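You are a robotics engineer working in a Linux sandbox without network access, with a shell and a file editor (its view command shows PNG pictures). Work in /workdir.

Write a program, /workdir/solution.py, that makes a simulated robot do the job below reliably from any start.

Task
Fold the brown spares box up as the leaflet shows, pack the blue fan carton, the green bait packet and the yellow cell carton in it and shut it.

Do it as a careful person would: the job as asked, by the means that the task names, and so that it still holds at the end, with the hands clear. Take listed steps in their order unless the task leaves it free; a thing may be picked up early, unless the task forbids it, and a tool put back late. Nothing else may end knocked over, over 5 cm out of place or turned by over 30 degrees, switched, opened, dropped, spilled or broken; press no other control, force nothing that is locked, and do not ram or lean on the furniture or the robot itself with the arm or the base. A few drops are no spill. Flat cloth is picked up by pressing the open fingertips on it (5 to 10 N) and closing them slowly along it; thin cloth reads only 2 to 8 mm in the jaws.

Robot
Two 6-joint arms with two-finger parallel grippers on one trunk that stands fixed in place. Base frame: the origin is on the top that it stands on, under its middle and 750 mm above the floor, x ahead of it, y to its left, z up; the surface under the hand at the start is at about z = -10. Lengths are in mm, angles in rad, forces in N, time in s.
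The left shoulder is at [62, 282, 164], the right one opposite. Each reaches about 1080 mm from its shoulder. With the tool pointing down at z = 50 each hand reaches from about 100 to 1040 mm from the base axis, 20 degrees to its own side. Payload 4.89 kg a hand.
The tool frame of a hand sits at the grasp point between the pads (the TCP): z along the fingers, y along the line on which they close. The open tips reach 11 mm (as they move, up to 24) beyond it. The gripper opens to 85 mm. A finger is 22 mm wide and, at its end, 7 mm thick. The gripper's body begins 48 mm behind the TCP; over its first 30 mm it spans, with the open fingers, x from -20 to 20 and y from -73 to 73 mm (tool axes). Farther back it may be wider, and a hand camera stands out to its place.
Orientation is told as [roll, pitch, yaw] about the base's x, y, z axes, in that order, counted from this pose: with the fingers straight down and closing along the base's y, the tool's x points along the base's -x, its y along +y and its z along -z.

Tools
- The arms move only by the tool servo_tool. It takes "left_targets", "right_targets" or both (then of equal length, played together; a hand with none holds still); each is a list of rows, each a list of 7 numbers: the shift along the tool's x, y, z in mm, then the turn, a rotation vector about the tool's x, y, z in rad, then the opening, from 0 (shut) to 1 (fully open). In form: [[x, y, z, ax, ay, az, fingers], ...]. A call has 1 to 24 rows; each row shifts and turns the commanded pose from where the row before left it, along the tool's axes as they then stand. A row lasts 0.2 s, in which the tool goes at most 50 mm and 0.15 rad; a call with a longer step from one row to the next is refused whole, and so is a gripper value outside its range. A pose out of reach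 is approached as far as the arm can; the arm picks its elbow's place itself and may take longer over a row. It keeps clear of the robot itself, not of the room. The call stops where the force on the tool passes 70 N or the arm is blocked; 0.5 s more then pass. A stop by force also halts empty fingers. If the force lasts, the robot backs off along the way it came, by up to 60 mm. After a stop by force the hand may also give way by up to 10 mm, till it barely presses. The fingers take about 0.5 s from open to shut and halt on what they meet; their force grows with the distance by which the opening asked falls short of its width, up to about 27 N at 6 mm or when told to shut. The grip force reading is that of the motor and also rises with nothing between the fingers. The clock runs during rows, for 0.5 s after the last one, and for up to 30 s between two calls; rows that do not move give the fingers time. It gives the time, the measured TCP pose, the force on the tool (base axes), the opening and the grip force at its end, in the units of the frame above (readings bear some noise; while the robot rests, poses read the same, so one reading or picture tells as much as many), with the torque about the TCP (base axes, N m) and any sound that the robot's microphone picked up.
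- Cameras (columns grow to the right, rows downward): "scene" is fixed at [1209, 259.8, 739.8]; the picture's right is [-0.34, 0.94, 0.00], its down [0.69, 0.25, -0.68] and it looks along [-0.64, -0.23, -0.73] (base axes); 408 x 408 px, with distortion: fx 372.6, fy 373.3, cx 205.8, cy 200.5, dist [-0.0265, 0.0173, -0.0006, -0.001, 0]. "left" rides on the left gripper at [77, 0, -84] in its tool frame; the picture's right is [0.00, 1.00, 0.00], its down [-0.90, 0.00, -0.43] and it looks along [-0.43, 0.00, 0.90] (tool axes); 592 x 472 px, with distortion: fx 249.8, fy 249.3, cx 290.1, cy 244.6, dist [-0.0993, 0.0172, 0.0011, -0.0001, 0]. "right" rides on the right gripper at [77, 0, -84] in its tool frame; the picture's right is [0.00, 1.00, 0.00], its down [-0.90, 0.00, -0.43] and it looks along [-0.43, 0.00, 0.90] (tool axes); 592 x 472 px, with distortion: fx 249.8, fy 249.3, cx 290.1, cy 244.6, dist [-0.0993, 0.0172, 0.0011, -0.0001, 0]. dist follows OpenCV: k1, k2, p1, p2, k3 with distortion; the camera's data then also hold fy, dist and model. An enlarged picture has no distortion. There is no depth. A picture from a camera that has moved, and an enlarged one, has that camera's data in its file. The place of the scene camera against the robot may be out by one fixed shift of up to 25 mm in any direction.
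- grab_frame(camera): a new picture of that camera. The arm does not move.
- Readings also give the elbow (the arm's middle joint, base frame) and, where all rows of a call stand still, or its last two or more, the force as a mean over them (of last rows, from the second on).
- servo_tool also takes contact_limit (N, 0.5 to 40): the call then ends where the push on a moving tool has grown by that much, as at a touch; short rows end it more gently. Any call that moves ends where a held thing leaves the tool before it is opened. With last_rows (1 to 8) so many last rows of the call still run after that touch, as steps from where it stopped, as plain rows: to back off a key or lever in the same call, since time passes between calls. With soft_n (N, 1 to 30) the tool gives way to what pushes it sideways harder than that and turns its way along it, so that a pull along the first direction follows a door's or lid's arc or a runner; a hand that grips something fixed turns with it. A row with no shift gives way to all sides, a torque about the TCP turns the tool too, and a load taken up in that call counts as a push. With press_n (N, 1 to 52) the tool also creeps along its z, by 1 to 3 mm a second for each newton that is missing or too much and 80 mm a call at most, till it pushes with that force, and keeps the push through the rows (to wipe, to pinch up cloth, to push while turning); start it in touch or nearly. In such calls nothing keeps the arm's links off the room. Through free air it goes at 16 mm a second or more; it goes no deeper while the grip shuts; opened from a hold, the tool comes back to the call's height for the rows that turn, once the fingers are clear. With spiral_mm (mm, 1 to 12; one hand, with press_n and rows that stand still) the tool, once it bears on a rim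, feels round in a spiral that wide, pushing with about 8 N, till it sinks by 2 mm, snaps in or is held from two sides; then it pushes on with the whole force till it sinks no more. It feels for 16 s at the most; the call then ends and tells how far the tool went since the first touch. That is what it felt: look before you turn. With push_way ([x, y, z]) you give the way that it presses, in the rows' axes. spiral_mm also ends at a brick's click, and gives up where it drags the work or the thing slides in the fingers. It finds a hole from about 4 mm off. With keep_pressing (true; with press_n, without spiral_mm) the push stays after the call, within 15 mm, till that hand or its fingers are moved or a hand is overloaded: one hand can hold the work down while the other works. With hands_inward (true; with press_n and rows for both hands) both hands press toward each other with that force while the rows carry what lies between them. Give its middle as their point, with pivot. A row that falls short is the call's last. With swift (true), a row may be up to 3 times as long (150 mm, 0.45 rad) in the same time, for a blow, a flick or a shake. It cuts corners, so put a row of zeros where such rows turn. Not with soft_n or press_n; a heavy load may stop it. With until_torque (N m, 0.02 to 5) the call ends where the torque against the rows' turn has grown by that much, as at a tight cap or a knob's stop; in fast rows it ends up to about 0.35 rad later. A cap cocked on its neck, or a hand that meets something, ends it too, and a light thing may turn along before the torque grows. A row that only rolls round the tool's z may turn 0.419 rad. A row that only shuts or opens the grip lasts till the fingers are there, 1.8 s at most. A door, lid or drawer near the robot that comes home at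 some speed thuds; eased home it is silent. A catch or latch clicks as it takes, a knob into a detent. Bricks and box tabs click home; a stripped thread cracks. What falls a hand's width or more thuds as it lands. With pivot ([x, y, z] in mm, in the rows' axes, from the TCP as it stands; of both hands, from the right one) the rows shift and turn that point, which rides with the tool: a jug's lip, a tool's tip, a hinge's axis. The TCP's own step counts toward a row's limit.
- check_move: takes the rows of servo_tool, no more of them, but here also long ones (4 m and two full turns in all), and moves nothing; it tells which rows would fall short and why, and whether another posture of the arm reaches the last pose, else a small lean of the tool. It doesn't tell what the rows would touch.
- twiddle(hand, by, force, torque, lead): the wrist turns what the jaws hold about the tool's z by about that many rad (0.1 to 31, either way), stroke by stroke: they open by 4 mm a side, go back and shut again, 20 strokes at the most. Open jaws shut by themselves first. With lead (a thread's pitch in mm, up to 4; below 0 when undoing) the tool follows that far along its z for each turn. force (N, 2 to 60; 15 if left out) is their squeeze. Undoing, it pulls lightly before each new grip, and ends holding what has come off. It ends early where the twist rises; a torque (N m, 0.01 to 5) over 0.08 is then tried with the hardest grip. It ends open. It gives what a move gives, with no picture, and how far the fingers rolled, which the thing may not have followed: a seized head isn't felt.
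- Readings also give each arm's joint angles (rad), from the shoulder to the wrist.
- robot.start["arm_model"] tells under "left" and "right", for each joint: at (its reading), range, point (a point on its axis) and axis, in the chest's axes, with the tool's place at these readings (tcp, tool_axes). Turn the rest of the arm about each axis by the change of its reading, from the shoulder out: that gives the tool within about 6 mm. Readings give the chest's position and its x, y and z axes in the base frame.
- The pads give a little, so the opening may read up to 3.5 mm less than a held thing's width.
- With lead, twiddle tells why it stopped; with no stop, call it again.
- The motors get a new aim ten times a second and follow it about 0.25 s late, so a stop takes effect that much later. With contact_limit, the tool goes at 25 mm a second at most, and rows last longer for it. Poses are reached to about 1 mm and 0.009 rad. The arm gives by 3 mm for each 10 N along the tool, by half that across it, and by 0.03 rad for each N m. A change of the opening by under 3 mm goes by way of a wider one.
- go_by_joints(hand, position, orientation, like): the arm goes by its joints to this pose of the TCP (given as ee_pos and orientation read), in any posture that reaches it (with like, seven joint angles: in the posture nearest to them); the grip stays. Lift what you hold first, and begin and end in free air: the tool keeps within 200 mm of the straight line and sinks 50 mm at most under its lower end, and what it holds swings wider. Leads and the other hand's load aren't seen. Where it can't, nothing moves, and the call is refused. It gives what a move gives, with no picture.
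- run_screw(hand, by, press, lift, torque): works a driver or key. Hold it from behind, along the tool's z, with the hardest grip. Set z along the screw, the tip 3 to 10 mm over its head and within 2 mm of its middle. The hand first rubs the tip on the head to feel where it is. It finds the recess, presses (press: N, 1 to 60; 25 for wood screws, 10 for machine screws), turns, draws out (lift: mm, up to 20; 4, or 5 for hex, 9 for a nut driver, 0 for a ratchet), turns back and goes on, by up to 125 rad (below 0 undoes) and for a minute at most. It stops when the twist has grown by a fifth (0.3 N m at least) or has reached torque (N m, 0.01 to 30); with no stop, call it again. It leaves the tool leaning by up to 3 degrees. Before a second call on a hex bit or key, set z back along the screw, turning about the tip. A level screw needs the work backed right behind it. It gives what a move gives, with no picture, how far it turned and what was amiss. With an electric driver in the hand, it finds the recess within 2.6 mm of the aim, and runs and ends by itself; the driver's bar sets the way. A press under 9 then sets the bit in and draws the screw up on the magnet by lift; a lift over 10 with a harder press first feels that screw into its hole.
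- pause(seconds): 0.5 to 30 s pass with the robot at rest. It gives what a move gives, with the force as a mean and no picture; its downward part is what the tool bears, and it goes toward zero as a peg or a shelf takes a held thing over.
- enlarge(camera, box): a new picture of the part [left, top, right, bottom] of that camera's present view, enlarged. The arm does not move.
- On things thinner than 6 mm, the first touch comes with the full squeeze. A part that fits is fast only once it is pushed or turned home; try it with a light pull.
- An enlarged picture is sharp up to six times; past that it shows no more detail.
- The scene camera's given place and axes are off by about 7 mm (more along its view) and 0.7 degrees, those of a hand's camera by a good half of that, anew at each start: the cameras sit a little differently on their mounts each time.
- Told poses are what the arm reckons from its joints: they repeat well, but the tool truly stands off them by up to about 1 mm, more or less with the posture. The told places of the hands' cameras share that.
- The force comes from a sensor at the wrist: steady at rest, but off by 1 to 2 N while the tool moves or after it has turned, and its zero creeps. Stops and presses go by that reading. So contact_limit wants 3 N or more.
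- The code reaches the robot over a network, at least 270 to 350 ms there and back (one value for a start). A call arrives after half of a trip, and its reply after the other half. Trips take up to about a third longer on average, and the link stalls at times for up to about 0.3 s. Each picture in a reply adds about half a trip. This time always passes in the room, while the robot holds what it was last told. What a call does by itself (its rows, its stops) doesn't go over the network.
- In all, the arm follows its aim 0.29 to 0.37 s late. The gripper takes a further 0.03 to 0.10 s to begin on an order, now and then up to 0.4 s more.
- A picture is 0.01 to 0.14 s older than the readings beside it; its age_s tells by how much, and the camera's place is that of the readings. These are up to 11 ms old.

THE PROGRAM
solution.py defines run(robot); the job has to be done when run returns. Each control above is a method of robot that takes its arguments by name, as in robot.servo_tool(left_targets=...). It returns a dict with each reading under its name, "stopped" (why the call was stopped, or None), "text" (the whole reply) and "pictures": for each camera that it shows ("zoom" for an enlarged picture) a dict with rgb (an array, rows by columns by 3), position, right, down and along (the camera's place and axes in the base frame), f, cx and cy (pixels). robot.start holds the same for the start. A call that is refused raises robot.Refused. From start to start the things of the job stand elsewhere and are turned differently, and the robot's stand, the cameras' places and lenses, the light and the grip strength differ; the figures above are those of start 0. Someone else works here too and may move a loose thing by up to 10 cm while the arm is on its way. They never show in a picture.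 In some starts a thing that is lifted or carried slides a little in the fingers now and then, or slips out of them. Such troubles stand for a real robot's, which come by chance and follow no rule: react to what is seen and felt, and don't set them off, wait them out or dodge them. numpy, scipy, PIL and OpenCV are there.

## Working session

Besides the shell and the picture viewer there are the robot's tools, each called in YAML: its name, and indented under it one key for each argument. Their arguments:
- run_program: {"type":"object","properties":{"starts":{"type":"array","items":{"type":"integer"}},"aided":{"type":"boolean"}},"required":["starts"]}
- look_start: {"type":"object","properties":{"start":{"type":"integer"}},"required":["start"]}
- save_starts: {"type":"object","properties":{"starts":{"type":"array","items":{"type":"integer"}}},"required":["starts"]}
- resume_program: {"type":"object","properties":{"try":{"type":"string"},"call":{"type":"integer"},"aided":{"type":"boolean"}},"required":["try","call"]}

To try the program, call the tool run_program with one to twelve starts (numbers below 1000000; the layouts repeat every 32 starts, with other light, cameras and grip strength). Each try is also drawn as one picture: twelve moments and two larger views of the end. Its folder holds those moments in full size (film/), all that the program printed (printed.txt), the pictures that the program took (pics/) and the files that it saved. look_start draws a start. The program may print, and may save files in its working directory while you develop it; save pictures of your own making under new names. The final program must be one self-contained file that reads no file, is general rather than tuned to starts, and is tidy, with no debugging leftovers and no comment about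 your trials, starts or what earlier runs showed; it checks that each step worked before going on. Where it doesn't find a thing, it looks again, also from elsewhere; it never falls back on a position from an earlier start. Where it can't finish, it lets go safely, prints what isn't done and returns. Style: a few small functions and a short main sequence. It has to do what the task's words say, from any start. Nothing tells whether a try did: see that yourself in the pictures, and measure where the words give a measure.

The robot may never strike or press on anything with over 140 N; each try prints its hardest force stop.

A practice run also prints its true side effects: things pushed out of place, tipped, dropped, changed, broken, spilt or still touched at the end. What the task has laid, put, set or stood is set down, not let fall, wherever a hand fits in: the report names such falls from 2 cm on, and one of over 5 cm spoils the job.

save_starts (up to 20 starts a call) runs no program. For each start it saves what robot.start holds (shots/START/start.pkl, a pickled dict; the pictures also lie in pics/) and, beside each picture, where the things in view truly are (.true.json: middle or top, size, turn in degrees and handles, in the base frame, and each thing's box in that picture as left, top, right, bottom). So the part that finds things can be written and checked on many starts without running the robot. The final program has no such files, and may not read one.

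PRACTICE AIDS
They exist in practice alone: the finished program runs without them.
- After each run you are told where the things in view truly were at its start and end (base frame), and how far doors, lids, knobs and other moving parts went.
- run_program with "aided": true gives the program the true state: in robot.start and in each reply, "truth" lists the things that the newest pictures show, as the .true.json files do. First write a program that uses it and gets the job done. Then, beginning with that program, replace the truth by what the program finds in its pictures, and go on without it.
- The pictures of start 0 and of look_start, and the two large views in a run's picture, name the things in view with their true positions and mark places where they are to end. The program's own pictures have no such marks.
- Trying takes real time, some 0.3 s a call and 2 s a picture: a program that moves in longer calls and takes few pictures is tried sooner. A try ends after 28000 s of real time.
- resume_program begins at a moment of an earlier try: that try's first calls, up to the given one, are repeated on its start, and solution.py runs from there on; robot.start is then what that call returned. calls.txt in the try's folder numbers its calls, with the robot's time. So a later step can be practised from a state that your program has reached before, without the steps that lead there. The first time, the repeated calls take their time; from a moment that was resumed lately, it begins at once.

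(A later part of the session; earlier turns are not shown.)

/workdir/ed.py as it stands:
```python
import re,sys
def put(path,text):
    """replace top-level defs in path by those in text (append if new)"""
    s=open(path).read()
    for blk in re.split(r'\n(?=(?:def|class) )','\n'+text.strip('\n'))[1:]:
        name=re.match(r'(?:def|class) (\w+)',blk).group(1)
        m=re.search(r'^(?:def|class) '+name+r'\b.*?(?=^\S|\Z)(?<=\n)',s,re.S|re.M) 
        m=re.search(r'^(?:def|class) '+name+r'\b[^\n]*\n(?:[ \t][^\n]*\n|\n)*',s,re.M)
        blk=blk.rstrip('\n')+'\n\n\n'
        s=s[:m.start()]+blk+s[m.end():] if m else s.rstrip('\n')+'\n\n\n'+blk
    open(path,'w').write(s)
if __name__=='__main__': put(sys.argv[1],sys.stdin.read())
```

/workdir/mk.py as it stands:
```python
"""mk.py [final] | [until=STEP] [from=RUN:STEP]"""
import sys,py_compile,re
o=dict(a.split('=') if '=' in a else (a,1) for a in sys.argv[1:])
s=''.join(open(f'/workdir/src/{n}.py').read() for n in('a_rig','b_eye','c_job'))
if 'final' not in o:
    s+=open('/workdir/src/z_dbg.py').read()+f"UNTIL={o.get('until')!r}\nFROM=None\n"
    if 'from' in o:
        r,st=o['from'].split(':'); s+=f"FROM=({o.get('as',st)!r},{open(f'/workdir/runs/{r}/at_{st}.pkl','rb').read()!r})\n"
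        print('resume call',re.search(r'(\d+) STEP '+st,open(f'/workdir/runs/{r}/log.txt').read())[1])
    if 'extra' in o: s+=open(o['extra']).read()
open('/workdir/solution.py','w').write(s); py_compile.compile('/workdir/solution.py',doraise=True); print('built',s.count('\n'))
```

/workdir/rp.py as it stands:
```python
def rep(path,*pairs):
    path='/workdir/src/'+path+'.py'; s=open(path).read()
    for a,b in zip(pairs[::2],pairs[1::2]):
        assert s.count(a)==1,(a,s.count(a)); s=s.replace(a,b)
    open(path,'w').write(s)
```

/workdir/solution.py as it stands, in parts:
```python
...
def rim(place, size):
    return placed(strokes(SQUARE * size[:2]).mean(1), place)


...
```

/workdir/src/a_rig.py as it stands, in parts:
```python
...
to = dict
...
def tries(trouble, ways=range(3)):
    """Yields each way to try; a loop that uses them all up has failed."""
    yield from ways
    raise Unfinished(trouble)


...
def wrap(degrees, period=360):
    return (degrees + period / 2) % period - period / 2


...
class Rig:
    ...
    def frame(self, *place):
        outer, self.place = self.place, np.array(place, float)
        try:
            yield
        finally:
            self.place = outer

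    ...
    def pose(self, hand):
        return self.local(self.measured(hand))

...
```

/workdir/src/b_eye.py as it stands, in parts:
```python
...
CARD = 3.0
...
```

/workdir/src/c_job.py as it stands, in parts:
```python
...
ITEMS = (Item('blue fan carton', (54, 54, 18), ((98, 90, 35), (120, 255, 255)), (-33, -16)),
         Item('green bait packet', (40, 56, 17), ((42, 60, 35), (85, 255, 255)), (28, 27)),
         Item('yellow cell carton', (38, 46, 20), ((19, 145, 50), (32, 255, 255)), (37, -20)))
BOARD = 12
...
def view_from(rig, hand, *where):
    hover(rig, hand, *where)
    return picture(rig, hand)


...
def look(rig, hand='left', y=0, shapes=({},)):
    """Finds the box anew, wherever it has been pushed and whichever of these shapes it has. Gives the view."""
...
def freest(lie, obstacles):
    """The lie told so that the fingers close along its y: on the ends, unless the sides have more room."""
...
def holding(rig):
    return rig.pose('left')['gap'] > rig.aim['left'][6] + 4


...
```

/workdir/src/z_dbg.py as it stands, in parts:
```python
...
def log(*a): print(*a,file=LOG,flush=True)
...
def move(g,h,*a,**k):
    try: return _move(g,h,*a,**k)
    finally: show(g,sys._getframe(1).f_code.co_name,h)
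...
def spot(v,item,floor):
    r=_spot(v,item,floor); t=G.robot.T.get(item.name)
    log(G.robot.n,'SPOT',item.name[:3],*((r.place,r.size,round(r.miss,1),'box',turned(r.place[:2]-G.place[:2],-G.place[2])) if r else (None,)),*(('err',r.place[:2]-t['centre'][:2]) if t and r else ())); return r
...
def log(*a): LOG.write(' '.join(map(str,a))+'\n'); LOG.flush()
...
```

```bash
cd /workdir && python - <<'E'
from rp import rep
rep('b_eye',"if lie.miss < 3)","if lie.miss < 4.5)")
rep('c_job',"BOARD = 12\n","BOARD = 12\nOVER_WALLS = 64\n")
E
python ed.py c_job <<'E'
def pick(rig, item, lie, obstacles):
    """Lines the hand up over the item, wherever it is seen, and lifts it. Gives its size as gripped, or None."""
    for slack in tries(f'the hand does not get over the {item.name}', np.linspace(1.5, 7, 12)):
        grip = freest(lie, obstacles)
        view = view_from(rig, 'left', *grip.place[:2], 70, (grip.place[2] - 35) % 180 + 35, 0)
        lie = view.spot(item, BOARD)
        if not lie:
            return None
        off = lie.place - grip.place
        if np.hypot(*off[:2]) < slack and abs(wrap(off[2], 90)) < 2 * slack:
            break
    with rig.frame(*lie.place):
        rig.move('left', to(x=0, y=0, z=52, gap=grip.size[1] + 10), rest=2)
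    floor = lower(rig)
    with rig.frame(*(view.spot(item, floor) or lie).place):
        rig.move('left', to(x=0, y=0, z=floor + 5))
    rig.move('left', to(gap=grip.size[1] - 6), to(z=floor + 3, gap=10), rest=3)
    rig.move('left', to(z=OVER_WALLS))
    return grip.size


def lower(rig):
    """Lowers the left hand till it touches. Gives the height reached."""
    rig.move('left', to(z=0), step=3, contact_limit=5)
    return rig.pose('left')['z']


def set_down(rig, highest):
    """Lowers the held item and lets it go, unless it comes to rest too high up."""
    height = lower(rig)
    if height < highest:
        rig.move('left', to(z=height + 0.5, gap=rig.pose('left')['gap'] + 4.5), rest=4)
    rig.move('left', to(z=OVER_WALLS), step=15)


def carry(rig, item, size):
    """Takes the held item in over the front wall. What cannot go to its spot as gripped is laid flat before the box."""
    before_box = to(x=item.spot[0], y=-130, spin=90)
    if size[2] == item.size[2] and abs(rig.pose('left')['gap'] - item.size[1]) < 4:
        rig.move('left', before_box, to(y=item.spot[1]))
        if holding(rig):
            set_down(rig, 19)
    if holding(rig):
        # Leaning toward its thin side makes a thing that stood on edge settle flat.
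        lean_x, lean_y = (35 * (side == item.size[2]) for side in (size[1], size[0]))
        rig.move('left', to(before_box, spin=270), to(lean_x=-lean_x, lean_y=lean_y))
        set_down(rig, 45)
E
cat > x.py <<'E'
_pack=pack_items; _lay=lay_out
SETS={-84:[(0,-33,-92),(1,28,-20),(2,37,-60),(1,28,-85)],
      29:[(0,-33,-65),(1,28,5),(2,37,-45),(0,-33,-45)],
      -122:[(2,37,-70),(1,28,-55),(0,-33,-80),(1,28,-40)],
      -81:[(1,28,-68),(0,-33,-55),(2,37,-84),(2,37,-35)]}
def lay_out(rig):
    """lay out"""
    global SET; y=rig.robot.T['']['yaw']; SET=SETS[min(SETS,key=lambda k:abs(k-y))]; _lay(rig)
def pack_items(rig):
    """pack"""
    _pack(rig)
    while SET:
        k,x,y=SET.pop(0); item=ITEMS[k]; log(rig.robot.n,'CASE',k,x,y)
        pick(rig,item,look(rig,y=-70).spot(item,CARD),np.zeros((1,2)))
        rig.move('left',to(x=x,y=y,spin=90)); rig.move('left',to(gap=70),rest=4); rig.move('left',to(z=80))
        log(rig.robot.n,'DROPPED'); _pack(rig); log(rig.robot.n,'MENDED')
E
sed -n '/^def freest/,/^def low_finger/p' src/c_job.py
```

```text
def freest(lie, obstacles):
    """The lie told so that the fingers close along its y: on the ends, unless the sides have more room."""
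    def room(choice):
        fingers = placed(SQUARE * (22, choice.size[1] + 16), choice.place)
        return min(np.linalg.norm(fingers[:, None] - obstacles, axis=2).min(), 12)
    a, b, c = lie.size
    return max(lie, Lie(lie.place + [0, 0, 90], (b, a, c), lie.miss), key=room)


def lower(rig, z):
    """Lowers the left hand to this height or till it touches. Gives the height reached."""
    rig.move('left', to(z=z), step=3, contact_limit=5)
    return rig.pose('left')['z']


def holding(rig):
    return rig.pose('left')['gap'] > rig.aim['left'][6] + 4


def pick(rig, item, lie, obstacles):
    """Lines the hand up over the item, wherever it is seen, and lifts it. Gives its size as gripped, or None."""
    for _ in tries(f'the hand does not get over the {item.name}', range(12)):
        grip = freest(lie, obstacles)
        view = view_from(rig, 'left', *grip.place[:2], 70, (grip.place[2] - 35) % 180 + 35, 0)
        lie = view.spot(item, BOARD)
        if not lie:
            return None
        off = lie.place - grip.place
        if np.hypot(*off[:2]) < 2 and abs(wrap(off[2], 90)) < 4:
            break
    with rig.frame(*lie.place):
        rig.move('left', to(x=0, y=0, z=52, gap=grip.size[1] + 10), rest=2)
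    floor = lower(rig, 0)
    with rig.frame(*(view.spot(item, floor) or lie).place):
        rig.move('left', to(x=0, y=0, z=floor + 5))
    rig.move('left', to(gap=grip.size[1] - 10), rest=3)
    rig.move('left', to(z=60))
    return grip.size


def set_down(rig, highest):
    """Lowers the held item and lets it go, unless it comes to rest too high up."""
    height = lower(rig, 3)
    if height < highest:
        rig.move('left', to(z=height + 0.5, gap=rig.pose('left')['gap'] + 4.5), rest=4)
    rig.move('left', to(z=60), step=15)


def carry(rig, item, size):
    """Takes the held item in over the front wall. What cannot go to its spot as gripped is laid flat before the box."""
    before_box = to(x=item.spot[0], y=-130, spin=90)
    if size == item.size:
        rig.move('left', before_box, to(y=item.spot[1]))
        if holding(rig):
            set_down(rig, 19)
    if holding(rig):
        # Leaning toward its thin side makes a thing that stood on edge settle flat.
        lean_x, lean_y = (35 * (side == item.size[2]) for side in (size[1], size[0]))
        rig.move('left', to(before_box, spin=270), to(lean_x=-lean_x, lean_y=lean_y))
        set_down(rig, 45)


def next_item(rig, lies):
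    """The first item not yet flat on its spot; one that fell in or by the box goes first, for it may cover another."""
    ranks = {}
    for item, lie in lies.items():
        at = turned((lie.place - rig.place)[:2], -rig.place[2]) if lie else np.full(2, np.inf)
        if abs(at - item.spot).max() > 6.5 or lie.size != item.size:
            ranks[item] = lie.miss if abs(at).max() < 120 else np.inf
    return min(ranks, key=ranks.get, default=None)


def pack_items(rig):
    """pack the three things"""
    make_room(rig)
    for _ in tries('they do not all lie in the box', range(12)):
        view = look(rig, y=-70)
        lies = {item: view.spot(item, CARD) for item in ITEMS}
        item = next_item(rig, lies)
        if not item:
            return
        lie = lies.pop(item) or find_item(rig, item)
        obstacles = [rim(rig.place, (163, 117)), *[rim(other.place, other.size) for other in lies.values() if other]]
        size = pick(rig, item, lie, np.concatenate(obstacles))
        if size and holding(rig):
            carry(rig, item, size)


def low_finger(y, z, lean):Traceback (most recent call last):
  File "/workdir/ed.py", line 12, in <module>
    if __name__=='__main__': put(sys.argv[1],sys.stdin.read())
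                             ~~~^^^^^^^^^^^^^^^^^^^^^^^^^^^^^^
  File "/workdir/ed.py", line 4, in put
    s=open(path).read()
      ~~~~^^^^^^
FileNotFoundError: [Errno 2] No such file or directory: 'c_job'
```

```bash
cd /workdir && python - <<'E'
from rp import rep
rep('c_job','''def lower(rig, z):
    """Lowers the left hand to this height or till it touches. Gives the height reached."""
    rig.move('left', to(z=z),''','''def lower(rig):
    """Lowers the left hand till it touches. Gives the height reached."""
    rig.move('left', to(z=0),''',
"for _ in tries(f'the hand does not get over the {item.name}', range(12)):","for slack in tries(f'the hand does not get over the {item.name}', np.linspace(1.5, 7, 12)):",
"if np.hypot(*off[:2]) < 2 and abs(wrap(off[2], 90)) < 4:","if np.hypot(*off[:2]) < slack and abs(wrap(off[2], 90)) < 2 * slack:",
"floor = lower(rig, 0)","floor = lower(rig)",
"""    rig.move('left', to(gap=grip.size[1] - 10), rest=3)
    rig.move('left', to(z=60))""","""    rig.move('left', to(z=floor + 3, gap=10), rest=3)
    rig.move('left', to(z=OVER_WALLS))""",
"height = lower(rig, 3)","height = lower(rig)",
"rig.move('left', to(z=60), step=15)","rig.move('left', to(z=OVER_WALLS), step=15)",
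"    if size == item.size:\n","    if size[2] == item.size[2] and abs(rig.pose('left')['gap'] - item.size[1]) < 4:\n")
E
python mk.py extra=x.py
```

```text
built 1006
```

run_program:
  starts: [16,40,85,45]
  aided: true

```text
start 16: the program ran to its end; ended at 1617 s after 645 calls; force stops 0; side effects: green bait packet was let fall 3 cm into its place; picture: runs/064_start16/film.png
truly, at the start (base frame, mm): brown spares box middle [631.0, -118.0, -8.0], turned -84.0 degrees; blue fan carton middle [278.0, -32.0, 11.0], turned -76.0 degrees; brown spares box inside top [633.0, -118.0, -7.0], turned -84.0 degrees; green bait packet middle [359.0, -7.0, 11.0], turned -73.0 degrees; yellow cell carton middle [440.0, 18.0, 12.0], turned -69.0 degrees; box leaflet middle [740.0, -359.0, 123.0], turned -169.0 degrees; brown spares box right front ear middle [556.0, -231.0, -8.0], turned to -0.0 degrees (shut 90.0, open 0.0); brown spares box right side middle [643.0, -222.0, -8.0], turned to -0.0 degrees (shut 90.0, open 0.0); brown spares box left side middle [620.0, -15.0, -8.0], turned to -0.0 degrees (shut 90.0, open 0.0); brown spares box left back ear middle [703.0, -6.0, -8.0], turned to 0.0 degrees (shut 90.0, open 0.0); brown spares box left front ear middle [534.0, -24.0, -8.0], turned to -0.0 degrees (shut 90.0, open 0.0); brown spares box front wall middle [548.0, -127.0, -8.0], turned to -0.0 degrees (shut 90.0, open 0.0); brown spares box right back ear middle [726.0, -212.0, -8.0], turned to 0.0 degrees (shut 90.0, open 0.0); brown spares box wall top middle [522.0, -130.0, -8.0], turned to -0.0 degrees (shut 90.0, open 0.0); brown spares box inner wall middle [497.0, -133.0, -8.0], turned to 0.0 degrees (shut 90.0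, open 0.0); brown spares box left lid wing middle [786.0, -7.0, -8.0], turned to 0.0 degrees (shut 90.0, open 0.0)
truly, at the end (base frame, mm): brown spares box middle [731.0, 128.0, -8.0], turned -20.0 degrees; blue fan carton middle [696.0, 124.0, 2.0], turned 69.0 degrees; brown spares box inside top [732.0, 129.0, -7.0], turned -20.0 degrees; green bait packet middle [751.0, 101.0, 22.0], turned -116.0 degrees; yellow cell carton middle [760.0, 97.0, 3.0], turned -109.0 degrees; brown spares box left lid wing middle [704.0, 272.0, 75.0], turned to 97.7 degrees (shut 90.0, open 0.0); brown spares box lid flap middle [790.0, 293.0, 117.0], turned to 54.5 degrees (shut 90.0, open 0.0); brown spares box lid middle [777.0, 256.0, 61.0], turned to -0.2 degrees (shut 90.0, open 0.0); brown spares box left back ear middle [698.0, 202.0, 14.0], turned to 89.5 degrees (shut 90.0, open 0.0); brown spares box left side middle [654.0, 155.0, 14.0], turned to 89.9 degrees (shut 90.0, open 0.0); brown spares box back wall middle [757.0, 201.0, 7.0], turned to 43.0 degrees (shut 90.0, open 0.0); narrow parts board middle [359.0, -7.0, -4.0], turned -73.0 degrees; brown spares box right lid wing middle [845.0, 222.0, 75.0], turned to 96.8 degrees (shut 90.0, open 0.0); brown spares box right back ear middle [803.0, 162.0, 14.0], turned to 93.0 degrees (shut 90.0, open 0.0); brown spares box wall top middle [711.0, 73.0, 37.0], turned to 84.1 degrees (shut 90.0, open 0.0); brown spares box inner wall middle [713.0, 76.0, 15.0], turned to 94.9 degrees (shut 90.0, open 0.0)
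truly, parts that move: brown spares box right front ear turns from 90 (shut) to 0 (open) degrees: -0 at the start, -34.4 to 136.8 on the way, 89.6 at the end; brown spares box right side turns from 90 (shut) to 0 (open) degrees: -0 at the start, -0 to 148.1 on the way, 89.5 at the end; brown spares box left side turns from 90 (shut) to 0 (open) degrees: -0 at the start, -0 to 151.4 on the way, 89.9 at the end; brown spares box left back ear turns from 90 (shut) to 0 (open) degrees: 0 at the start, -47.8 to 154.7 on the way, 89.5 at the end; brown spares box left front ear turns from 90 (shut) to 0 (open) degrees: -0 at the start, -47.8 to 135.3 on the way, 89.6 at the end; brown spares box front wall turns from 90 (shut) to 0 (open) degrees: -0 at the start, -0.1 to 90.5 on the way, 89.4 at the end; brown spares box right back ear turns from 90 (shut) to 0 (open) degrees: 0 at the start, -34.3 to 160.4 on the way, 93 at the end; brown spares box wall top turns from 90 (shut) to 0 (open) degrees: -0 at the start, -0 to 97.9 on the way, 84.1 at the end
502 Could not pack: they do not all lie in the box.
640 Could not pack: they do not all lie in the box.
645 Not done: pack; shut the lid

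start 40: the program ran to its end; ended at 1355 s after 477 calls; force stops 0; side effects: green bait packet was let fall 4 cm into its place; picture: runs/064_start40/film.png
truly, at the start (base frame, mm): brown spares box middle [839.0, -50.0, -8.0], turned 29.0 degrees; blue fan carton middle [384.0, 54.0, 11.0], turned -89.0 degrees; brown spares box inside top [838.0, -49.0, -7.0], turned 29.0 degrees; green bait packet middle [468.0, 60.0, 11.0], turned -86.0 degrees; yellow cell carton middle [553.0, 66.0, 12.0], turned -83.0 degrees; brown spares box lid flap middle [722.0, 157.0, -8.0], turned to 0.0 degrees (shut 90.0, open 0.0); brown spares box left back ear middle [707.0, -28.0, -8.0], turned to 0.0 degrees (shut 90.0, open 0.0); brown spares box left side middle [748.0, -101.0, -8.0], turned to -0.0 degrees (shut 90.0, open 0.0); box leaflet middle [781.0, -366.0, 123.0], turned -162.0 degrees; narrow parts board middle [468.0, 60.0, -4.0], turned -86.0 degrees; brown spares box left lid wing middle [676.0, 49.0, -8.0], turned to 0.0 degrees (shut 90.0, open 0.0); brown spares box left front ear middle [790.0, -177.0, -8.0], turned to -0.0 degrees (shut 90.0, open 0.0); brown spares box lid middle [759.0, 92.0, -8.0], turned to -0.0 degrees (shut 90.0, open 0.0); brown spares box right lid wing middle [839.0, 140.0, -8.0], turned to 0.0 degrees (shut 90.0, open 0.0); brown spares box back wall middle [797.0, 23.0, -8.0], turned to -0.0 degrees (shut 90.0, open 0.0)
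truly, at the end (base frame, mm): brown spares box middle [729.0, 124.0, -8.0], turned -19.0 degrees; blue fan carton middle [690.0, 122.0, 2.0], turned -109.0 degrees; brown spares box inside top [729.0, 126.0, -7.0], turned -19.0 degrees; green bait packet middle [763.0, 141.0, 2.0], turned 71.0 degrees; yellow cell carton middle [756.0, 93.0, 3.0], turned 70.0 degrees; brown spares box back wall middle [749.0, 183.0, 14.0], turned to 87.2 degrees (shut 90.0, open 0.0); brown spares box lid middle [731.0, 131.0, 37.0], turned to 92.3 degrees (shut 90.0, open 0.0); brown spares box left back ear middle [695.0, 198.0, 14.0], turned to 89.4 degrees (shut 90.0, open 0.0); brown spares box right back ear middle [801.0, 161.0, 14.0], turned to 89.4 degrees (shut 90.0, open 0.0); narrow parts board middle [468.0, 60.0, -4.0], turned -86.0 degrees; brown spares box left lid wing middle [659.0, 153.0, 21.0], turned to 97.1 degrees (shut 90.0, open 0.0); brown spares box right lid wing middle [801.0, 103.0, 21.0], turned to 96.0 degrees (shut 90.0, open 0.0); brown spares box left side middle [652.0, 151.0, 14.0], turned to 89.9 degrees (shut 90.0, open 0.0); brown spares box right side middle [805.0, 97.0, 14.0], turned to 89.8 degrees (shut 90.0, open 0.0); brown spares box wall top middle [709.0, 69.0, 37.0], turned to 85.0 degrees (shut 90.0, open 0.0); brown spares box lid flap middle [712.0, 77.0, 19.0], turned to 86.9 degrees (shut 90.0, open 0.0)
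truly, parts that move: brown spares box lid flap turns from 90 (shut) to 0 (open) degrees: 0 at the start, 0 to 106.6 on the way, 86.9 at the end; brown spares box left back ear turns from 90 (shut) to 0 (open) degrees: 0 at the start, -46.2 to 156.7 on the way, 89.4 at the end; brown spares box left side turns from 90 (shut) to 0 (open) degrees: -0 at the start, -0 to 151 on the way, 89.9 at the end; brown spares box left lid wing turns from 90 (shut) to 0 (open) degrees: 0 at the start, 0 to 164.3 on the way, 97.1 at the end; brown spares box left front ear turns from 90 (shut) to 0 (open) degrees: -0 at the start, -46.3 to 135.1 on the way, 89.6 at the end; brown spares box lid turns from 90 (shut) to 0 (open) degrees: -0 at the start, -0.5 to 92.4 on the way, 92.3 at the end; brown spares box right lid wing turns from 90 (shut) to 0 (open) degrees: 0 at the start, 0 to 162.4 on the way, 96 at the end; brown spares box back wall turns from 90 (shut) to 0 (open) degrees: -0 at the start, -0.4 to 90.6 on the way, 87.2 at the end
477 The box is folded, packed and shut.

start 85: the program ran to its end; ended at 1110 s after 401 calls; force stops 0; side effects: spare bait was dropped, not set down; green bait packet was let fall 14 cm into its place; picture: runs/064_start85/film.png
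truly, at the start (base frame, mm): brown spares box middle [775.0, 29.0, -8.0], turned -122.0 degrees; blue fan carton middle [555.0, 61.0, 11.0], turned 88.0 degrees; brown spares box inside top [776.0, 28.0, -7.0], turned -122.0 degrees; green bait packet middle [470.0, 59.0, 11.0], turned 92.0 degrees; yellow cell carton middle [385.0, 56.0, 12.0], turned 95.0 degrees; box leaflet middle [654.0, -268.0, 123.0], turned 179.0 degrees; brown spares box right side middle [720.0, -60.0, -8.0], turned to -0.0 degrees (shut 90.0, open 0.0); brown spares box right front ear middle [646.0, -14.0, -8.0], turned to -0.0 degrees (shut 90.0, open 0.0); brown spares box right back ear middle [791.0, -104.0, -8.0], turned to 0.0 degrees (shut 90.0, open 0.0); brown spares box right lid wing middle [866.0, -138.0, -8.0], turned to 0.0 degrees (shut 90.0, open 0.0); brown spares box left front ear middle [755.0, 163.0, -8.0], turned to -0.0 degrees (shut 90.0, open 0.0); narrow parts board middle [470.0, 59.0, -4.0], turned 92.0 degrees; brown spares box front wall middle [703.0, 73.0, -8.0], turned to -0.0 degrees (shut 90.0, open 0.0); brown spares box inner wall middle [659.0, 100.0, -8.0], turned to 0.0 degrees (shut 90.0, open 0.0); brown spares box wall top middle [681.0, 87.0, -8.0], turned to -0.0 degrees (shut 90.0, open 0.0); brown spares box back wall middle [846.0, -15.0, -8.0], turned to -0.0 degrees (shut 90.0, open 0.0)
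truly, at the end (base frame, mm): brown spares box middle [727.0, 23.0, -8.0], turned -6.0 degrees; blue fan carton middle [690.0, 13.0, 2.0], turned 83.0 degrees; brown spares box inside top [727.0, 24.0, -7.0], turned -6.0 degrees; green bait packet middle [735.0, 90.0, 14.0], turned -127.0 degrees; yellow cell carton middle [762.0, 1.0, 3.0], turned -98.0 degrees; brown spares box lid flap middle [748.0, 208.0, 105.0], turned to 55.3 degrees (shut 90.0, open 0.0); brown spares box left lid wing middle [668.0, 165.0, 68.0], turned to 98.2 degrees (shut 90.0, open 0.0); brown spares box lid middle [743.0, 164.0, 53.0], turned to -0.2 degrees (shut 90.0, open 0.0); box leaflet middle [654.0, -268.0, 123.0], turned 179.0 degrees; narrow parts board middle [470.0, 59.0, -4.0], turned 92.0 degrees; brown spares box left front ear middle [668.0, -30.0, 14.0], turned to 89.6 degrees (shut 90.0, open 0.0); brown spares box left side middle [646.0, 32.0, 14.0], turned to 89.6 degrees (shut 90.0, open 0.0); brown spares box wall top middle [721.0, -35.0, 37.0], turned to 86.0 degrees (shut 90.0, open 0.0); brown spares box right lid wing middle [816.0, 148.0, 68.0], turned to 97.2 degrees (shut 90.0, open 0.0); brown spares box left back ear middle [677.0, 86.0, 14.0], turned to 91.3 degrees (shut 90.0, open 0.0); brown spares box front wall middle [720.0, -39.0, 14.0], turned to 89.3 degrees (shut 90.0, open 0.0)
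truly, parts that move: brown spares box right side turns from 90 (shut) to 0 (open) degrees: -0 at the start, -0 to 149.2 on the way, 89.4 at the end; brown spares box right front ear turns from 90 (shut) to 0 (open) degrees: -0 at the start, -38.8 to 135 on the way, 89.6 at the end; brown spares box right back ear turns from 90 (shut) to 0 (open) degrees: 0 at the start, -38.8 to 158.8 on the way, 91.8 at the end; brown spares box right lid wing turns from 90 (shut) to 0 (open) degrees: 0 at the start, 0 to 163.5 on the way, 97.2 at the end; brown spares box left front ear turns from 90 (shut) to 0 (open) degrees: -0 at the start, -33.6 to 136.1 on the way, 89.6 at the end; brown spares box front wall turns from 90 (shut) to 0 (open) degrees: -0 at the start, -0.1 to 90.5 on the way, 89.3 at the end; brown spares box inner wall turns from 90 (shut) to 0 (open) degrees: 0 at the start, -1.2 to 109 on the way, 93.1 at the end; brown spares box wall top turns from 90 (shut) to 0 (open) degrees: -0 at the start, -0 to 97.9 on the way, 86 at the end
386 Could not pack: the box is not found again.
397 Could not pack: the box is not found again.
401 Not done: pack; shut the lid

start 45: the program ran to its end; ended at 1297 s after 458 calls; force stops 0; side effects: none; picture: runs/064_start45/film.png
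truly, at the start (base frame, mm): brown spares box middle [740.0, 63.0, -8.0], turned -81.0 degrees; blue fan carton middle [395.0, -109.0, 11.0], turned -108.0 degrees; brown spares box inside top [741.0, 63.0, -7.0], turned -81.0 degrees; green bait packet middle [477.0, -130.0, 11.0], turned -104.0 degrees; yellow cell carton middle [560.0, -151.0, 12.0], turned -101.0 degrees; box leaflet middle [695.0, -344.0, 123.0], turned 177.0 degrees; brown spares box left side middle [723.0, 166.0, -8.0], turned to -0.0 degrees (shut 90.0, open 0.0); brown spares box left front ear middle [637.0, 152.0, -8.0], turned to -0.0 degrees (shut 90.0, open 0.0); brown spares box left back ear middle [806.0, 179.0, -8.0], turned to 0.0 degrees (shut 90.0, open 0.0); brown spares box front wall middle [657.0, 49.0, -8.0], turned to -0.0 degrees (shut 90.0, open 0.0); brown spares box wall top middle [631.0, 45.0, -8.0], turned to -0.0 degrees (shut 90.0, open 0.0); brown spares box inner wall middle [606.0, 41.0, -8.0], turned to 0.0 degrees (shut 90.0, open 0.0); narrow parts board middle [477.0, -130.0, -4.0], turned -104.0 degrees; brown spares box back wall middle [823.0, 76.0, -8.0], turned to -0.0 degrees (shut 90.0, open 0.0); brown spares box left lid wing middle [889.0, 182.0, -8.0], turned to 0.0 degrees (shut 90.0, open 0.0); brown spares box lid middle [901.0, 89.0, -8.0], turned to -0.0 degrees (shut 90.0, open 0.0)
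truly, at the end (base frame, mm): brown spares box middle [735.0, 122.0, -8.0], turned -21.0 degrees; blue fan carton middle [702.0, 124.0, 2.0], turned -21.0 degrees; brown spares box inside top [736.0, 124.0, -7.0], turned -21.0 degrees; green bait packet middle [775.0, 138.0, 2.0], turned 69.0 degrees; yellow cell carton middle [766.0, 90.0, 3.0], turned -111.0 degrees; brown spares box back wall middle [758.0, 180.0, 14.0], turned to 87.2 degrees (shut 90.0, open 0.0); brown spares box lid middle [738.0, 129.0, 37.0], turned to 92.3 degrees (shut 90.0, open 0.0); brown spares box right back ear middle [809.0, 156.0, 14.0], turned to 89.3 degrees (shut 90.0, open 0.0); brown spares box left back ear middle [704.0, 197.0, 14.0], turned to 89.4 degrees (shut 90.0, open 0.0); brown spares box right lid wing middle [807.0, 99.0, 21.0], turned to 97.3 degrees (shut 90.0, open 0.0); brown spares box left lid wing middle [667.0, 153.0, 21.0], turned to 97.6 degrees (shut 90.0, open 0.0); brown spares box right side middle [811.0, 93.0, 14.0], turned to 89.5 degrees (shut 90.0, open 0.0); brown spares box left side middle [659.0, 151.0, 14.0], turned to 89.8 degrees (shut 90.0, open 0.0); brown spares box wall top middle [714.0, 67.0, 37.0], turned to 85.2 degrees (shut 90.0, open 0.0); brown spares box lid flap middle [717.0, 75.0, 19.0], turned to 86.9 degrees (shut 90.0, open 0.0); brown spares box inner wall middle [715.0, 71.0, 15.0], turned to 94.0 degrees (shut 90.0, open 0.0)
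truly, parts that move: brown spares box left side turns from 90 (shut) to 0 (open) degrees: -0 at the start, -0 to 151.1 on the way, 89.8 at the end; brown spares box left front ear turns from 90 (shut) to 0 (open) degrees: -0 at the start, -46.5 to 135.1 on the way, 89.6 at the end; brown spares box left back ear turns from 90 (shut) to 0 (open) degrees: 0 at the start, -46.5 to 157.3 on the way, 89.4 at the end; brown spares box front wall turns from 90 (shut) to 0 (open) degrees: -0 at the start, -0.1 to 90.5 on the way, 89.4 at the end; brown spares box wall top turns from 90 (shut) to 0 (open) degrees: -0 at the start, -0 to 98.1 on the way, 85.2 at the end; brown spares box inner wall turns from 90 (shut) to 0 (open) degrees: 0 at the start, -1.2 to 108.8 on the way, 94 at the end; brown spares box back wall turns from 90 (shut) to 0 (open) degrees: -0 at the start, -0.4 to 90.6 on the way, 87.2 at the end; brown spares box left lid wing turns from 90 (shut) to 0 (open) degrees: 0 at the start, 0 to 165.1 on the way, 97.6 at the end
458 The box is folded, packed and shut.
```

```bash
cd /workdir && for s in 16 40 85 45; do echo == $s; grep -n -E "CASE|MENDED|PRINT|SLOPE" runs/064_start$s/log.txt | cut -c1-60| tr '\n' ';'; echo; done; sed -n '/CASE 1 28 -20/,$p' runs/064_start16/log.txt | sed -n '15,52p' | cut -c1-150; echo;  sed -n '/CASE 1 28 -55/,$p' runs/064_start85/log.txt | grep -v -E "SPOT (blu|yel)" | sed -n '12,60p' | cut -c1-170
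```

```text
== 16
152:184 SLOPE back wall 48 true 46.3;282:301 CASE 0 -33 -92;348:353 MENDED;349:353 CASE 1 28 -20;561:502 PRINT ('Could not pack: they do not all lie in the b;760:640 PRINT ('Could not pack: they do not all lie in the b;766:645 PRINT ('Not done: pack; shut the lid',);
== 40
151:184 SLOPE back wall 50 true 46.2;281:301 CASE 0 -33 -65;306:319 MENDED;307:319 CASE 1 28 5;372:372 MENDED;373:372 CASE 2 37 -45;441:427 MENDED;442:427 CASE 0 -33 -45;473:451 MENDED;497:477 SLOPE lid 90 true 92.3;498:477 PRINT ('The box is folded, packed and shut.',);
== 85
159:194 SLOPE back wall 48 true 46.2;289:311 CASE 2 37 -70;334:347 MENDED;335:347 CASE 1 28 -55;380:386 PRINT ('Could not pack: the box is not found again.';390:397 PRINT ('Could not pack: the box is not found again.';395:401 PRINT ('Not done: pack; shut the lid',);
== 45
150:181 SLOPE back wall 48 true 46.4;281:301 CASE 1 28 -68;326:337 MENDED;327:337 CASE 0 -33 -55;396:394 MENDED;397:394 CASE 2 37 -84;422:413 MENDED;423:413 CASE 2 37 -35;448:432 MENDED;472:458 SLOPE lid 88 true 92.3;473:458 PRINT ('The box is folded, packed and shut.',);
365 pick l(27.4 27.3 68.0) g56 F1 gre=(767,147,60,-110,0)
366 pack_items l(28.2 -19.8 67.7) g56 F1 gre=(752,102,60,-107,0)
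367 pack_items l(28.5 -19.6 64.1) g70 F0 gre=(752,102,22,-116,0)
368 pack_items l(28.3 -19.5 79.7) g70 F0
368 DROPPED
369 hover r(379.8 -400.0 340.2) g85 F1
371 hover l(736.3 142.0 179.7) g85 F5
372 LOOK 57 [731.6 128.6 -19.5] err [ 0.6  0.6 -0.5] q 0.27 0.27
372 SPOT blu [696.8 124.3 158.7] (54, 54, 18) 0.9 box [-31.3 -15.7] err [ 0.8 -0.7]
372 SPOT gre [753.3  99.5  64.4] (40, 56, 17) 0.9 box [ 30.2 -20.2] err [ 1.3 -2.5]
372 SPOT yel None
373 hover l(753.4 99.8 69.9) g85 F2
374 SPOT gre [758.   97.9  64.7] (40, 56, 17) 0.8 box [ 35.2 -20.1] err [ 6.  -4.1]
375 hover l(757.4 98.1 70.2) g85 F2
376 SPOT gre [757.8  97.9  64.6] (40, 56, 17) 0.8 box [ 35.  -20.3] err [ 5.8 -4.1]
377 pick l(0.2 0.1 51.7) g50 F2
  ! 378 ['stopped in row 5 (left hand): the force on the tool changed by as much as was asked; the commanded pose now li']
378 lower l(35.2 -20.4 42.6) g50 F1
378 SPOT gre [743.4 105.7  64.7] (40, 56, 17) 2.7 box [ 18.8 -17.7] err [-8.6  4.7]
379 pick l(-0.2 -0.1 47.9) g50 F1
380 pick l(19.1 -17.9 45.2) g10 F0
381 pick l(18.9 -17.9 63.9) g10 F1
382 hover l(737.1 142.5 180.2) g85 F2
383 LOOK 60 [734.2 127.4 -19.8] err [ 2.2 -0.6 -0.8] q 0.27 0.27
383 SPOT blu [696.9 123.6 158.8] (54, 54, 18) 0.9 box [-33.8 -16.1] err [ 0.9 -0.4]
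383 SPOT gre [753.9  99.2  64.7] (40, 56, 17) 0.9 box [ 28.1 -19.8] err [ 1.9 -1.8]
383 SPOT yel None
384 hover l(754.0 98.9 69.7) g85 F0
385 SPOT gre [757.8  97.7  64.6] (40, 56, 17) 0.8 box [ 32.3 -19.9] err [ 5.8 -3.3]
386 hover l(758.0 98.1 70.3) g85 F0
387 SPOT gre [758.   97.4  64.4] (40, 56, 17) 0.9 box [ 32.5 -20.1] err [ 6.  -3.6]
388 pick l(0.0 -0.6 52.4) g50 F0
  ! 389 ['stopped in row 5 (left hand): the force on the tool changed by as much as was asked; the commanded pose now li']
389 lower l(32.7 -20.1 42.8) g50 F1
389 SPOT gre [743.4 105.2  64.5] (40, 56, 17) 2.6 box [ 16.2 -17.7] err [-8.6  4.2]
390 pick l(0.3 -0.0 48.4) g50 F0
391 pick l(16.2 -17.5 45.5) g10 F1
392 pick l(16.0 -17.4 63.8) g10 F1

356 SPOT gre [766.1 144.5  66.9] (40, 56, 17) 1.9 box [26.9 25.7] err [-1.9 -1.5]
357 pick l(-0.4 0.6 11.2) g66 F0
358 pick l(26.5 25.5 13.2) g56 F0 gre=(766,147,1,68,0)
359 pick l(26.1 25.3 67.9) g56 F0 gre=(766,147,56,68,0)
360 pack_items l(27.7 -55.1 67.4) g56 F1 gre=(740,71,55,71,0)
361 pack_items l(27.3 -54.8 64.0) g71 F0 gre=(743,78,32,68,78)
362 pack_items l(26.8 -54.8 79.9) g71 F0
362 DROPPED
363 hover r(379.9 -399.7 339.8) g85 F1
365 hover l(737.6 143.6 179.9) g85 F7
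366 LOOK 55 [731.9 127.  -22.6] err [-0.1 -2.  -2.6] q 0.19 0.19
366 SPOT gre [742.6  74.9  67.7] (17, 56, 40) 1.3 box [ 29.8 -44. ] err [-0.4 -3.1]
368 hover l(742.2 74.7 69.8) g85 F1
369 SPOT gre [740.4  71.1  68.9] (17, 56, 40) 1.3 box [ 29.3 -48.4] err [-2.6 -6.9]
370 hover l(740.0 71.1 70.0) g85 F0
371 SPOT gre [740.5  71.3  68.7] (17, 56, 40) 1.2 box [ 29.3 -48.1] err [-2.5 -6.7]
372 pick l(-0.7 0.0 52.4) g66 F0
  ! 373 ['stopped in row 4 (left hand): the force on the tool changed by as much as was asked; the commanded pose now li']
373 lower l(29.7 -48.1 48.9) g66 F1
373 SPOT gre [745.   83.7  67.9] (40, 56, 17) 3.8 box [ 28.7 -35. ] err [2.  5.7]
374 pick l(0.4 0.6 54.3) g66 F1
375 pick l(28.0 -34.8 55.8) g55 F1 gre=(742,78,36,68,77)
376 pick l(28.0 -34.8 67.9) g55 F1 gre=(742,78,48,68,77)
378 carry l(27.1 -127.9 67.0) g55 F7 bw=42 box=(727,23,-6,0) blu=(690,14,2,83,0) gre=(708,-2,45,-113,42) yel=(762,2,3,-98,180)
  ! 379 ['stopped in row 3 (left hand): the force on the tool changed by as much as was asked; the commanded pose now li']
379 lower l(26.9 -128.1 65.9) g55 F1
380 set_down l(27.1 -127.9 64.7) g55 F0 gre=(708,-2,43,-113,42)
  ! 381 ['heard: thud']
381 hover l(733.8 140.5 176.9) g85 F1 bw=37 gre=(735,90,14,-127,34)
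383 hover l(688.1 159.5 218.2) g85 F1
385 hover l(715.5 149.4 159.8) g85 F1
386 LOOK 60 [731.9 127.  -22.6] err [  4.9 104.  -16.6] q 0.06 0.14 0.05 0.12 0.04 0.14
386 PRINT ('Could not pack: the box is not found again.',)
387 withdraw l(-24.1 14.5 169.3) g85 F1
388 hover l(559.9 400.0 249.8) g85 F3
389 withdraw r(-123.0 -621.4 339.9) g85 F1
390 hover r(479.5 -100.6 340.3) g85 F0
391 hover r(379.7 -399.6 339.1) g85 F1
392 hover l(734.5 142.4 179.2) g85 F1
394 hover l(688.2 160.7 219.6) g85 F1
396 hover l(715.7 149.8 159.9) g85 F1
397 LOOK 63 [731.9 127.  -22.6] err [  4.9 104.  -16.6] q 0.06 0.13 0.07 0.13 0.05 0.14
397 PRINT ('Could not pack: the box is not found again.',)
398 withdraw l(-23.8 15.1 169.8) g85 F1
399 hover l(559.9 399.6 249.6) g85 F3
400 withdraw r(-123.2 -621.3 339.1) g85 F1
401 hover r(480.3 -100.3 340.9) g85 F1
401 PRINT ('Not done: pack; shut the lid',)
END 1676 {'rs': 89, 'rfe': 90, 'rbe': 93, 'rlw': 97, 'lfe': 90, 'fw': 89, 'iw': 93, 'wt': 86, 'bw': 37, 'box': (727, 23, -6, 0), 'blu': (690, 14, 2, 83, 0), 'gre': (735, 
```

```bash
cd /workdir && sed -n '322,372p' runs/064_start40/log.txt | grep -v -E "SPOT (blu)|hover|  !" | cut -c1-150
```

```text
332 pack_items l(27.9 4.7 68.5) g56 F0 gre=(756,126,61,-109,0)
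333 pack_items l(27.7 4.9 64.1) g70 F1 gre=(769,150,13,68,90)
334 pack_items l(27.9 4.9 80.2) g70 F1
334 DROPPED
338 LOOK 51 [728.6 130.4 -20.4] err [ 0.6  0.4 -0.4] q 0.24 0.24
338 SPOT gre [769.6 150.6  64.2] (17, 56, 40) 0.8 box [31.4 33.3] err [0.6 0.6]
338 SPOT yel [754.3 100.2  67.3] (38, 46, 20) 1.2 box [ 34.6 -19.4] err [0.3 1.2]
341 SPOT gre [769.3 152.4  60.6] (17, 56, 40) 3.3 box [30.5 34.8] err [0.3 2.4]
343 SPOT gre [769.  152.6  58.2] (17, 56, 40) 3.7 box [30.2 34.9] err [0.  2.6]
344 pick l(0.6 0.1 51.8) g66 F1
345 lower l(29.9 35.0 6.8) g66 F1 gre=(769,150,13,47,90)
345 SPOT gre [767.2 149.7  58.2] (17, 56, 40) 3.6 box [29.5 31.5] err [-1.8 -0.3]
346 pick l(-0.0 -0.3 12.0) g66 F0 gre=(770,150,13,68,90)
347 pick l(29.7 31.2 14.3) g56 F1 gre=(768,151,17,27,90)
348 pick l(29.7 31.4 68.7) g56 F1 gre=(768,151,71,23,90)
350 carry l(28.1 -127.9 67.3) g56 F7 gre=(712,6,69,69,55)
351 lower l(28.2 -126.8 10.4) g56 F1 gre=(713,7,12,70,55)
352 set_down l(28.1 -130.1 6.9) g60 F0 gre=(718,23,-1,71,0)
353 set_down l(28.2 -130.1 60.4) g60 F1
355 LOOK 54 [727.4 129.9 -20.4] err [-0.6 -0.1 -0.4] q 0.21 0.21
355 SPOT gre [717.8  23.4  71.8] (40, 56, 17) 0.9 box [  28.2 -103.1] err [-0.2  0.4]
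355 SPOT yel [753.5  99.4  67.4] (38, 46, 20) 1.1 box [ 35.1 -19.5] err [-0.5  0.4]
358 SPOT gre [719.1  28.1  70.9] (40, 56, 17) 1.6 box [ 27.8 -98.3] err [1.1 5.1]
360 SPOT gre [719.4  28.5  70.8] (40, 56, 17) 1.7 box [ 28.  -97.9] err [1.4 5.5]
361 pick l(-0.3 -0.3 52.0) g66 F7
362 lower l(28.0 -98.3 0.2) g66 F1
362 SPOT gre [717.2  22.4  70.7] (40, 56, 17) 1.1 box [  28.  -104.3] err [-0.8 -0.6]
363 pick l(-0.4 -0.4 4.9) g66 F0
364 pick l(28.1 -104.6 7.1) g55 F0 gre=(718,23,3,71,0)
365 pick l(28.3 -104.5 68.0) g55 F1 gre=(717,23,64,71,0)
366 carry l(27.9 26.5 68.1) g55 F1 gre=(763,146,64,70,0)
367 lower l(27.8 26.4 5.5) g55 F3 gre=(763,146,1,70,0)
368 set_down l(28.1 26.2 5.5) g60 F1
369 set_down l(27.8 26.1 63.9) g60 F0
372 LOOK 57 [728.9 130.2 -20.6] err [ 0.9  0.2 -0.6] q 0.24 0.24
372 SPOT gre [762.5 145.8  71. ] (40, 56, 17) 0.5 box [26.  26.4] err [-0.5 -0.2]
372 SPOT yel [753.8 100.3  72. ] (38, 46, 20) 1.0 box [ 33.8 -19.2] err [-0.2  1.3]
372 MENDED
```

```bash
cd /workdir && python - <<'E'
from rp import rep
rep('c_job',"OVER_WALLS = 64\n","LIFT = 53\n",
"""    rig.move('left', to(z=floor + 3, gap=10), rest=3)
    rig.move('left', to(z=OVER_WALLS))""","""    rig.move('left', to(z=floor + 3, gap=8), rest=3)
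    rig.move('left', to(z=floor + 3 + LIFT))""",
"rig.move('left', to(z=OVER_WALLS), step=15)","rig.move('left', to(z=height + LIFT), step=15)",
"def set_down(rig, highest):","def set_down(rig, highest=np.inf):",
"set_down(rig, 45)","set_down(rig)",
"obstacles = [rim(rig.place, (163, 117)), *[rim(other.place, other.size) for other in lies.values() if other]]",
"obstacles = [rim(rig.place, size) for size in (INSIDE, OUTSIDE)] + [rim(*other[:2]) for other in lies.values() if other]",
"BOARD = 12\n","INSIDE, OUTSIDE = (160, 104), (166, 126)\nBOARD = 12\n")
E
python mk.py final; mkdir -p old/v65; cp src/*.py old/v65/; cp solution.py old/v65/solution_final.py; python -m pyflakes solution.py 2>&1 | head; awk 'length>135' solution.py | wc -l; awk '{ if (length>m) m=length } END {print m}' solution.py; sed -n '/^def find_item/,/^def low_finger/p' solution.py
```

```text
built 910
python3.13: No module named pyflakes
4
140
def find_item(rig, item):
    for where in tries(f'the {item.name} is not found', LOOKOUTS):
        lie = view_from(rig, 'left', *where).spot(item, BOARD)
        if lie:
            return lie


def rim(place, size):
    return placed(strokes(SQUARE * size[:2]).mean(1), place)


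def freest(lie, obstacles):
    """The lie told so that the fingers close along its y: on the ends, unless the sides have more room."""
    def room(choice):
        fingers = placed(SQUARE * (22, choice.size[1] + 16), choice.place)
        return min(np.linalg.norm(fingers[:, None] - obstacles, axis=2).min(), 12)
    a, b, c = lie.size
    return max(lie, Lie(lie.place + [0, 0, 90], (b, a, c), lie.miss), key=room)


def lower(rig):
    """Lowers the left hand till it touches. Gives the height reached."""
    rig.move('left', to(z=0), step=3, contact_limit=5)
    return rig.pose('left')['z']


def holding(rig):
    return rig.pose('left')['gap'] > rig.aim['left'][6] + 4


def pick(rig, item, lie, obstacles):
    """Lines the hand up over the item, wherever it is seen, and lifts it. Gives its size as gripped, or None."""
    for slack in tries(f'the hand does not get over the {item.name}', np.linspace(1.5, 7, 12)):
        grip = freest(lie, obstacles)
        view = view_from(rig, 'left', *grip.place[:2], 70, (grip.place[2] - 35) % 180 + 35, 0)
        lie = view.spot(item, BOARD)
        if not lie:
            return None
        off = lie.place - grip.place
        if np.hypot(*off[:2]) < slack and abs(wrap(off[2], 90)) < 2 * slack:
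            break
    with rig.frame(*lie.place):
        rig.move('left', to(x=0, y=0, z=52, gap=grip.size[1] + 10), rest=2)
    floor = lower(rig)
    with rig.frame(*(view.spot(item, floor) or lie).place):
        rig.move('left', to(x=0, y=0, z=floor + 5))
    rig.move('left', to(z=floor + 3, gap=8), rest=3)
    rig.move('left', to(z=floor + 3 + LIFT))
    return grip.size


def set_down(rig, highest=np.inf):
    """Lowers the held item and lets it go, unless it comes to rest too high up."""
    height = lower(rig)
    if height < highest:
        rig.move('left', to(z=height + 0.5, gap=rig.pose('left')['gap'] + 4.5), rest=4)
    rig.move('left', to(z=height + LIFT), step=15)


def carry(rig, item, size):
    """Takes the held item in over the front wall. What cannot go to its spot as gripped is laid flat before the box."""
    before_box = to(x=item.spot[0], y=-130, spin=90)
    if size[2] == item.size[2] and abs(rig.pose('left')['gap'] - item.size[1]) < 4:
        rig.move('left', before_box, to(y=item.spot[1]))
        if holding(rig):
            set_down(rig, 19)
    if holding(rig):
        # Leaning toward its thin side makes a thing that stood on edge settle flat.
        lean_x, lean_y = (35 * (side == item.size[2]) for side in (size[1], size[0]))
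        rig.move('left', to(before_box, spin=270), to(lean_x=-lean_x, lean_y=lean_y))
        set_down(rig)


def next_item(rig, lies):
    """The first item not yet flat on its spot; one that fell in or by the box goes first, for it may cover another."""
    ranks = {}
    for item, lie in lies.items():
        at = turned((lie.place - rig.place)[:2], -rig.place[2]) if lie else np.full(2, np.inf)
        if abs(at - item.spot).max() > 6.5 or lie.size != item.size:
            ranks[item] = lie.miss if abs(at).max() < 120 else np.inf
    return min(ranks, key=ranks.get, default=None)


def pack_items(rig):
    """pack the three things"""
    make_room(rig)
    for _ in tries('they do not all lie in the box', range(12)):
        view = look(rig, y=-70)
        lies = {item: view.spot(item, CARD) for item in ITEMS}
        item = next_item(rig, lies)
        if not item:
            return
        lie = lies.pop(item) or find_item(rig, item)
        obstacles = [rim(rig.place, size) for size in (INSIDE, OUTSIDE)] + [rim(*other[:2]) for other in lies.values() if other]
        size = pick(rig, item, lie, np.concatenate(obstacles))
        if size and holding(rig):
            carry(rig, item, size)


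def low_finger(y, z, lean):
```

```bash
cd /workdir && python - <<'E'
from rp import rep
rep('c_job',"to(z=height + 0.5, gap","to(z=height + 2, gap")
E
python mk.py final; cp src/*.py old/v65/; cp solution.py old/v65/solution_final.py; md5sum solution.py
```

```text
built 910
cf297141965c124ca75fb55e5c2294a9  solution.py
```

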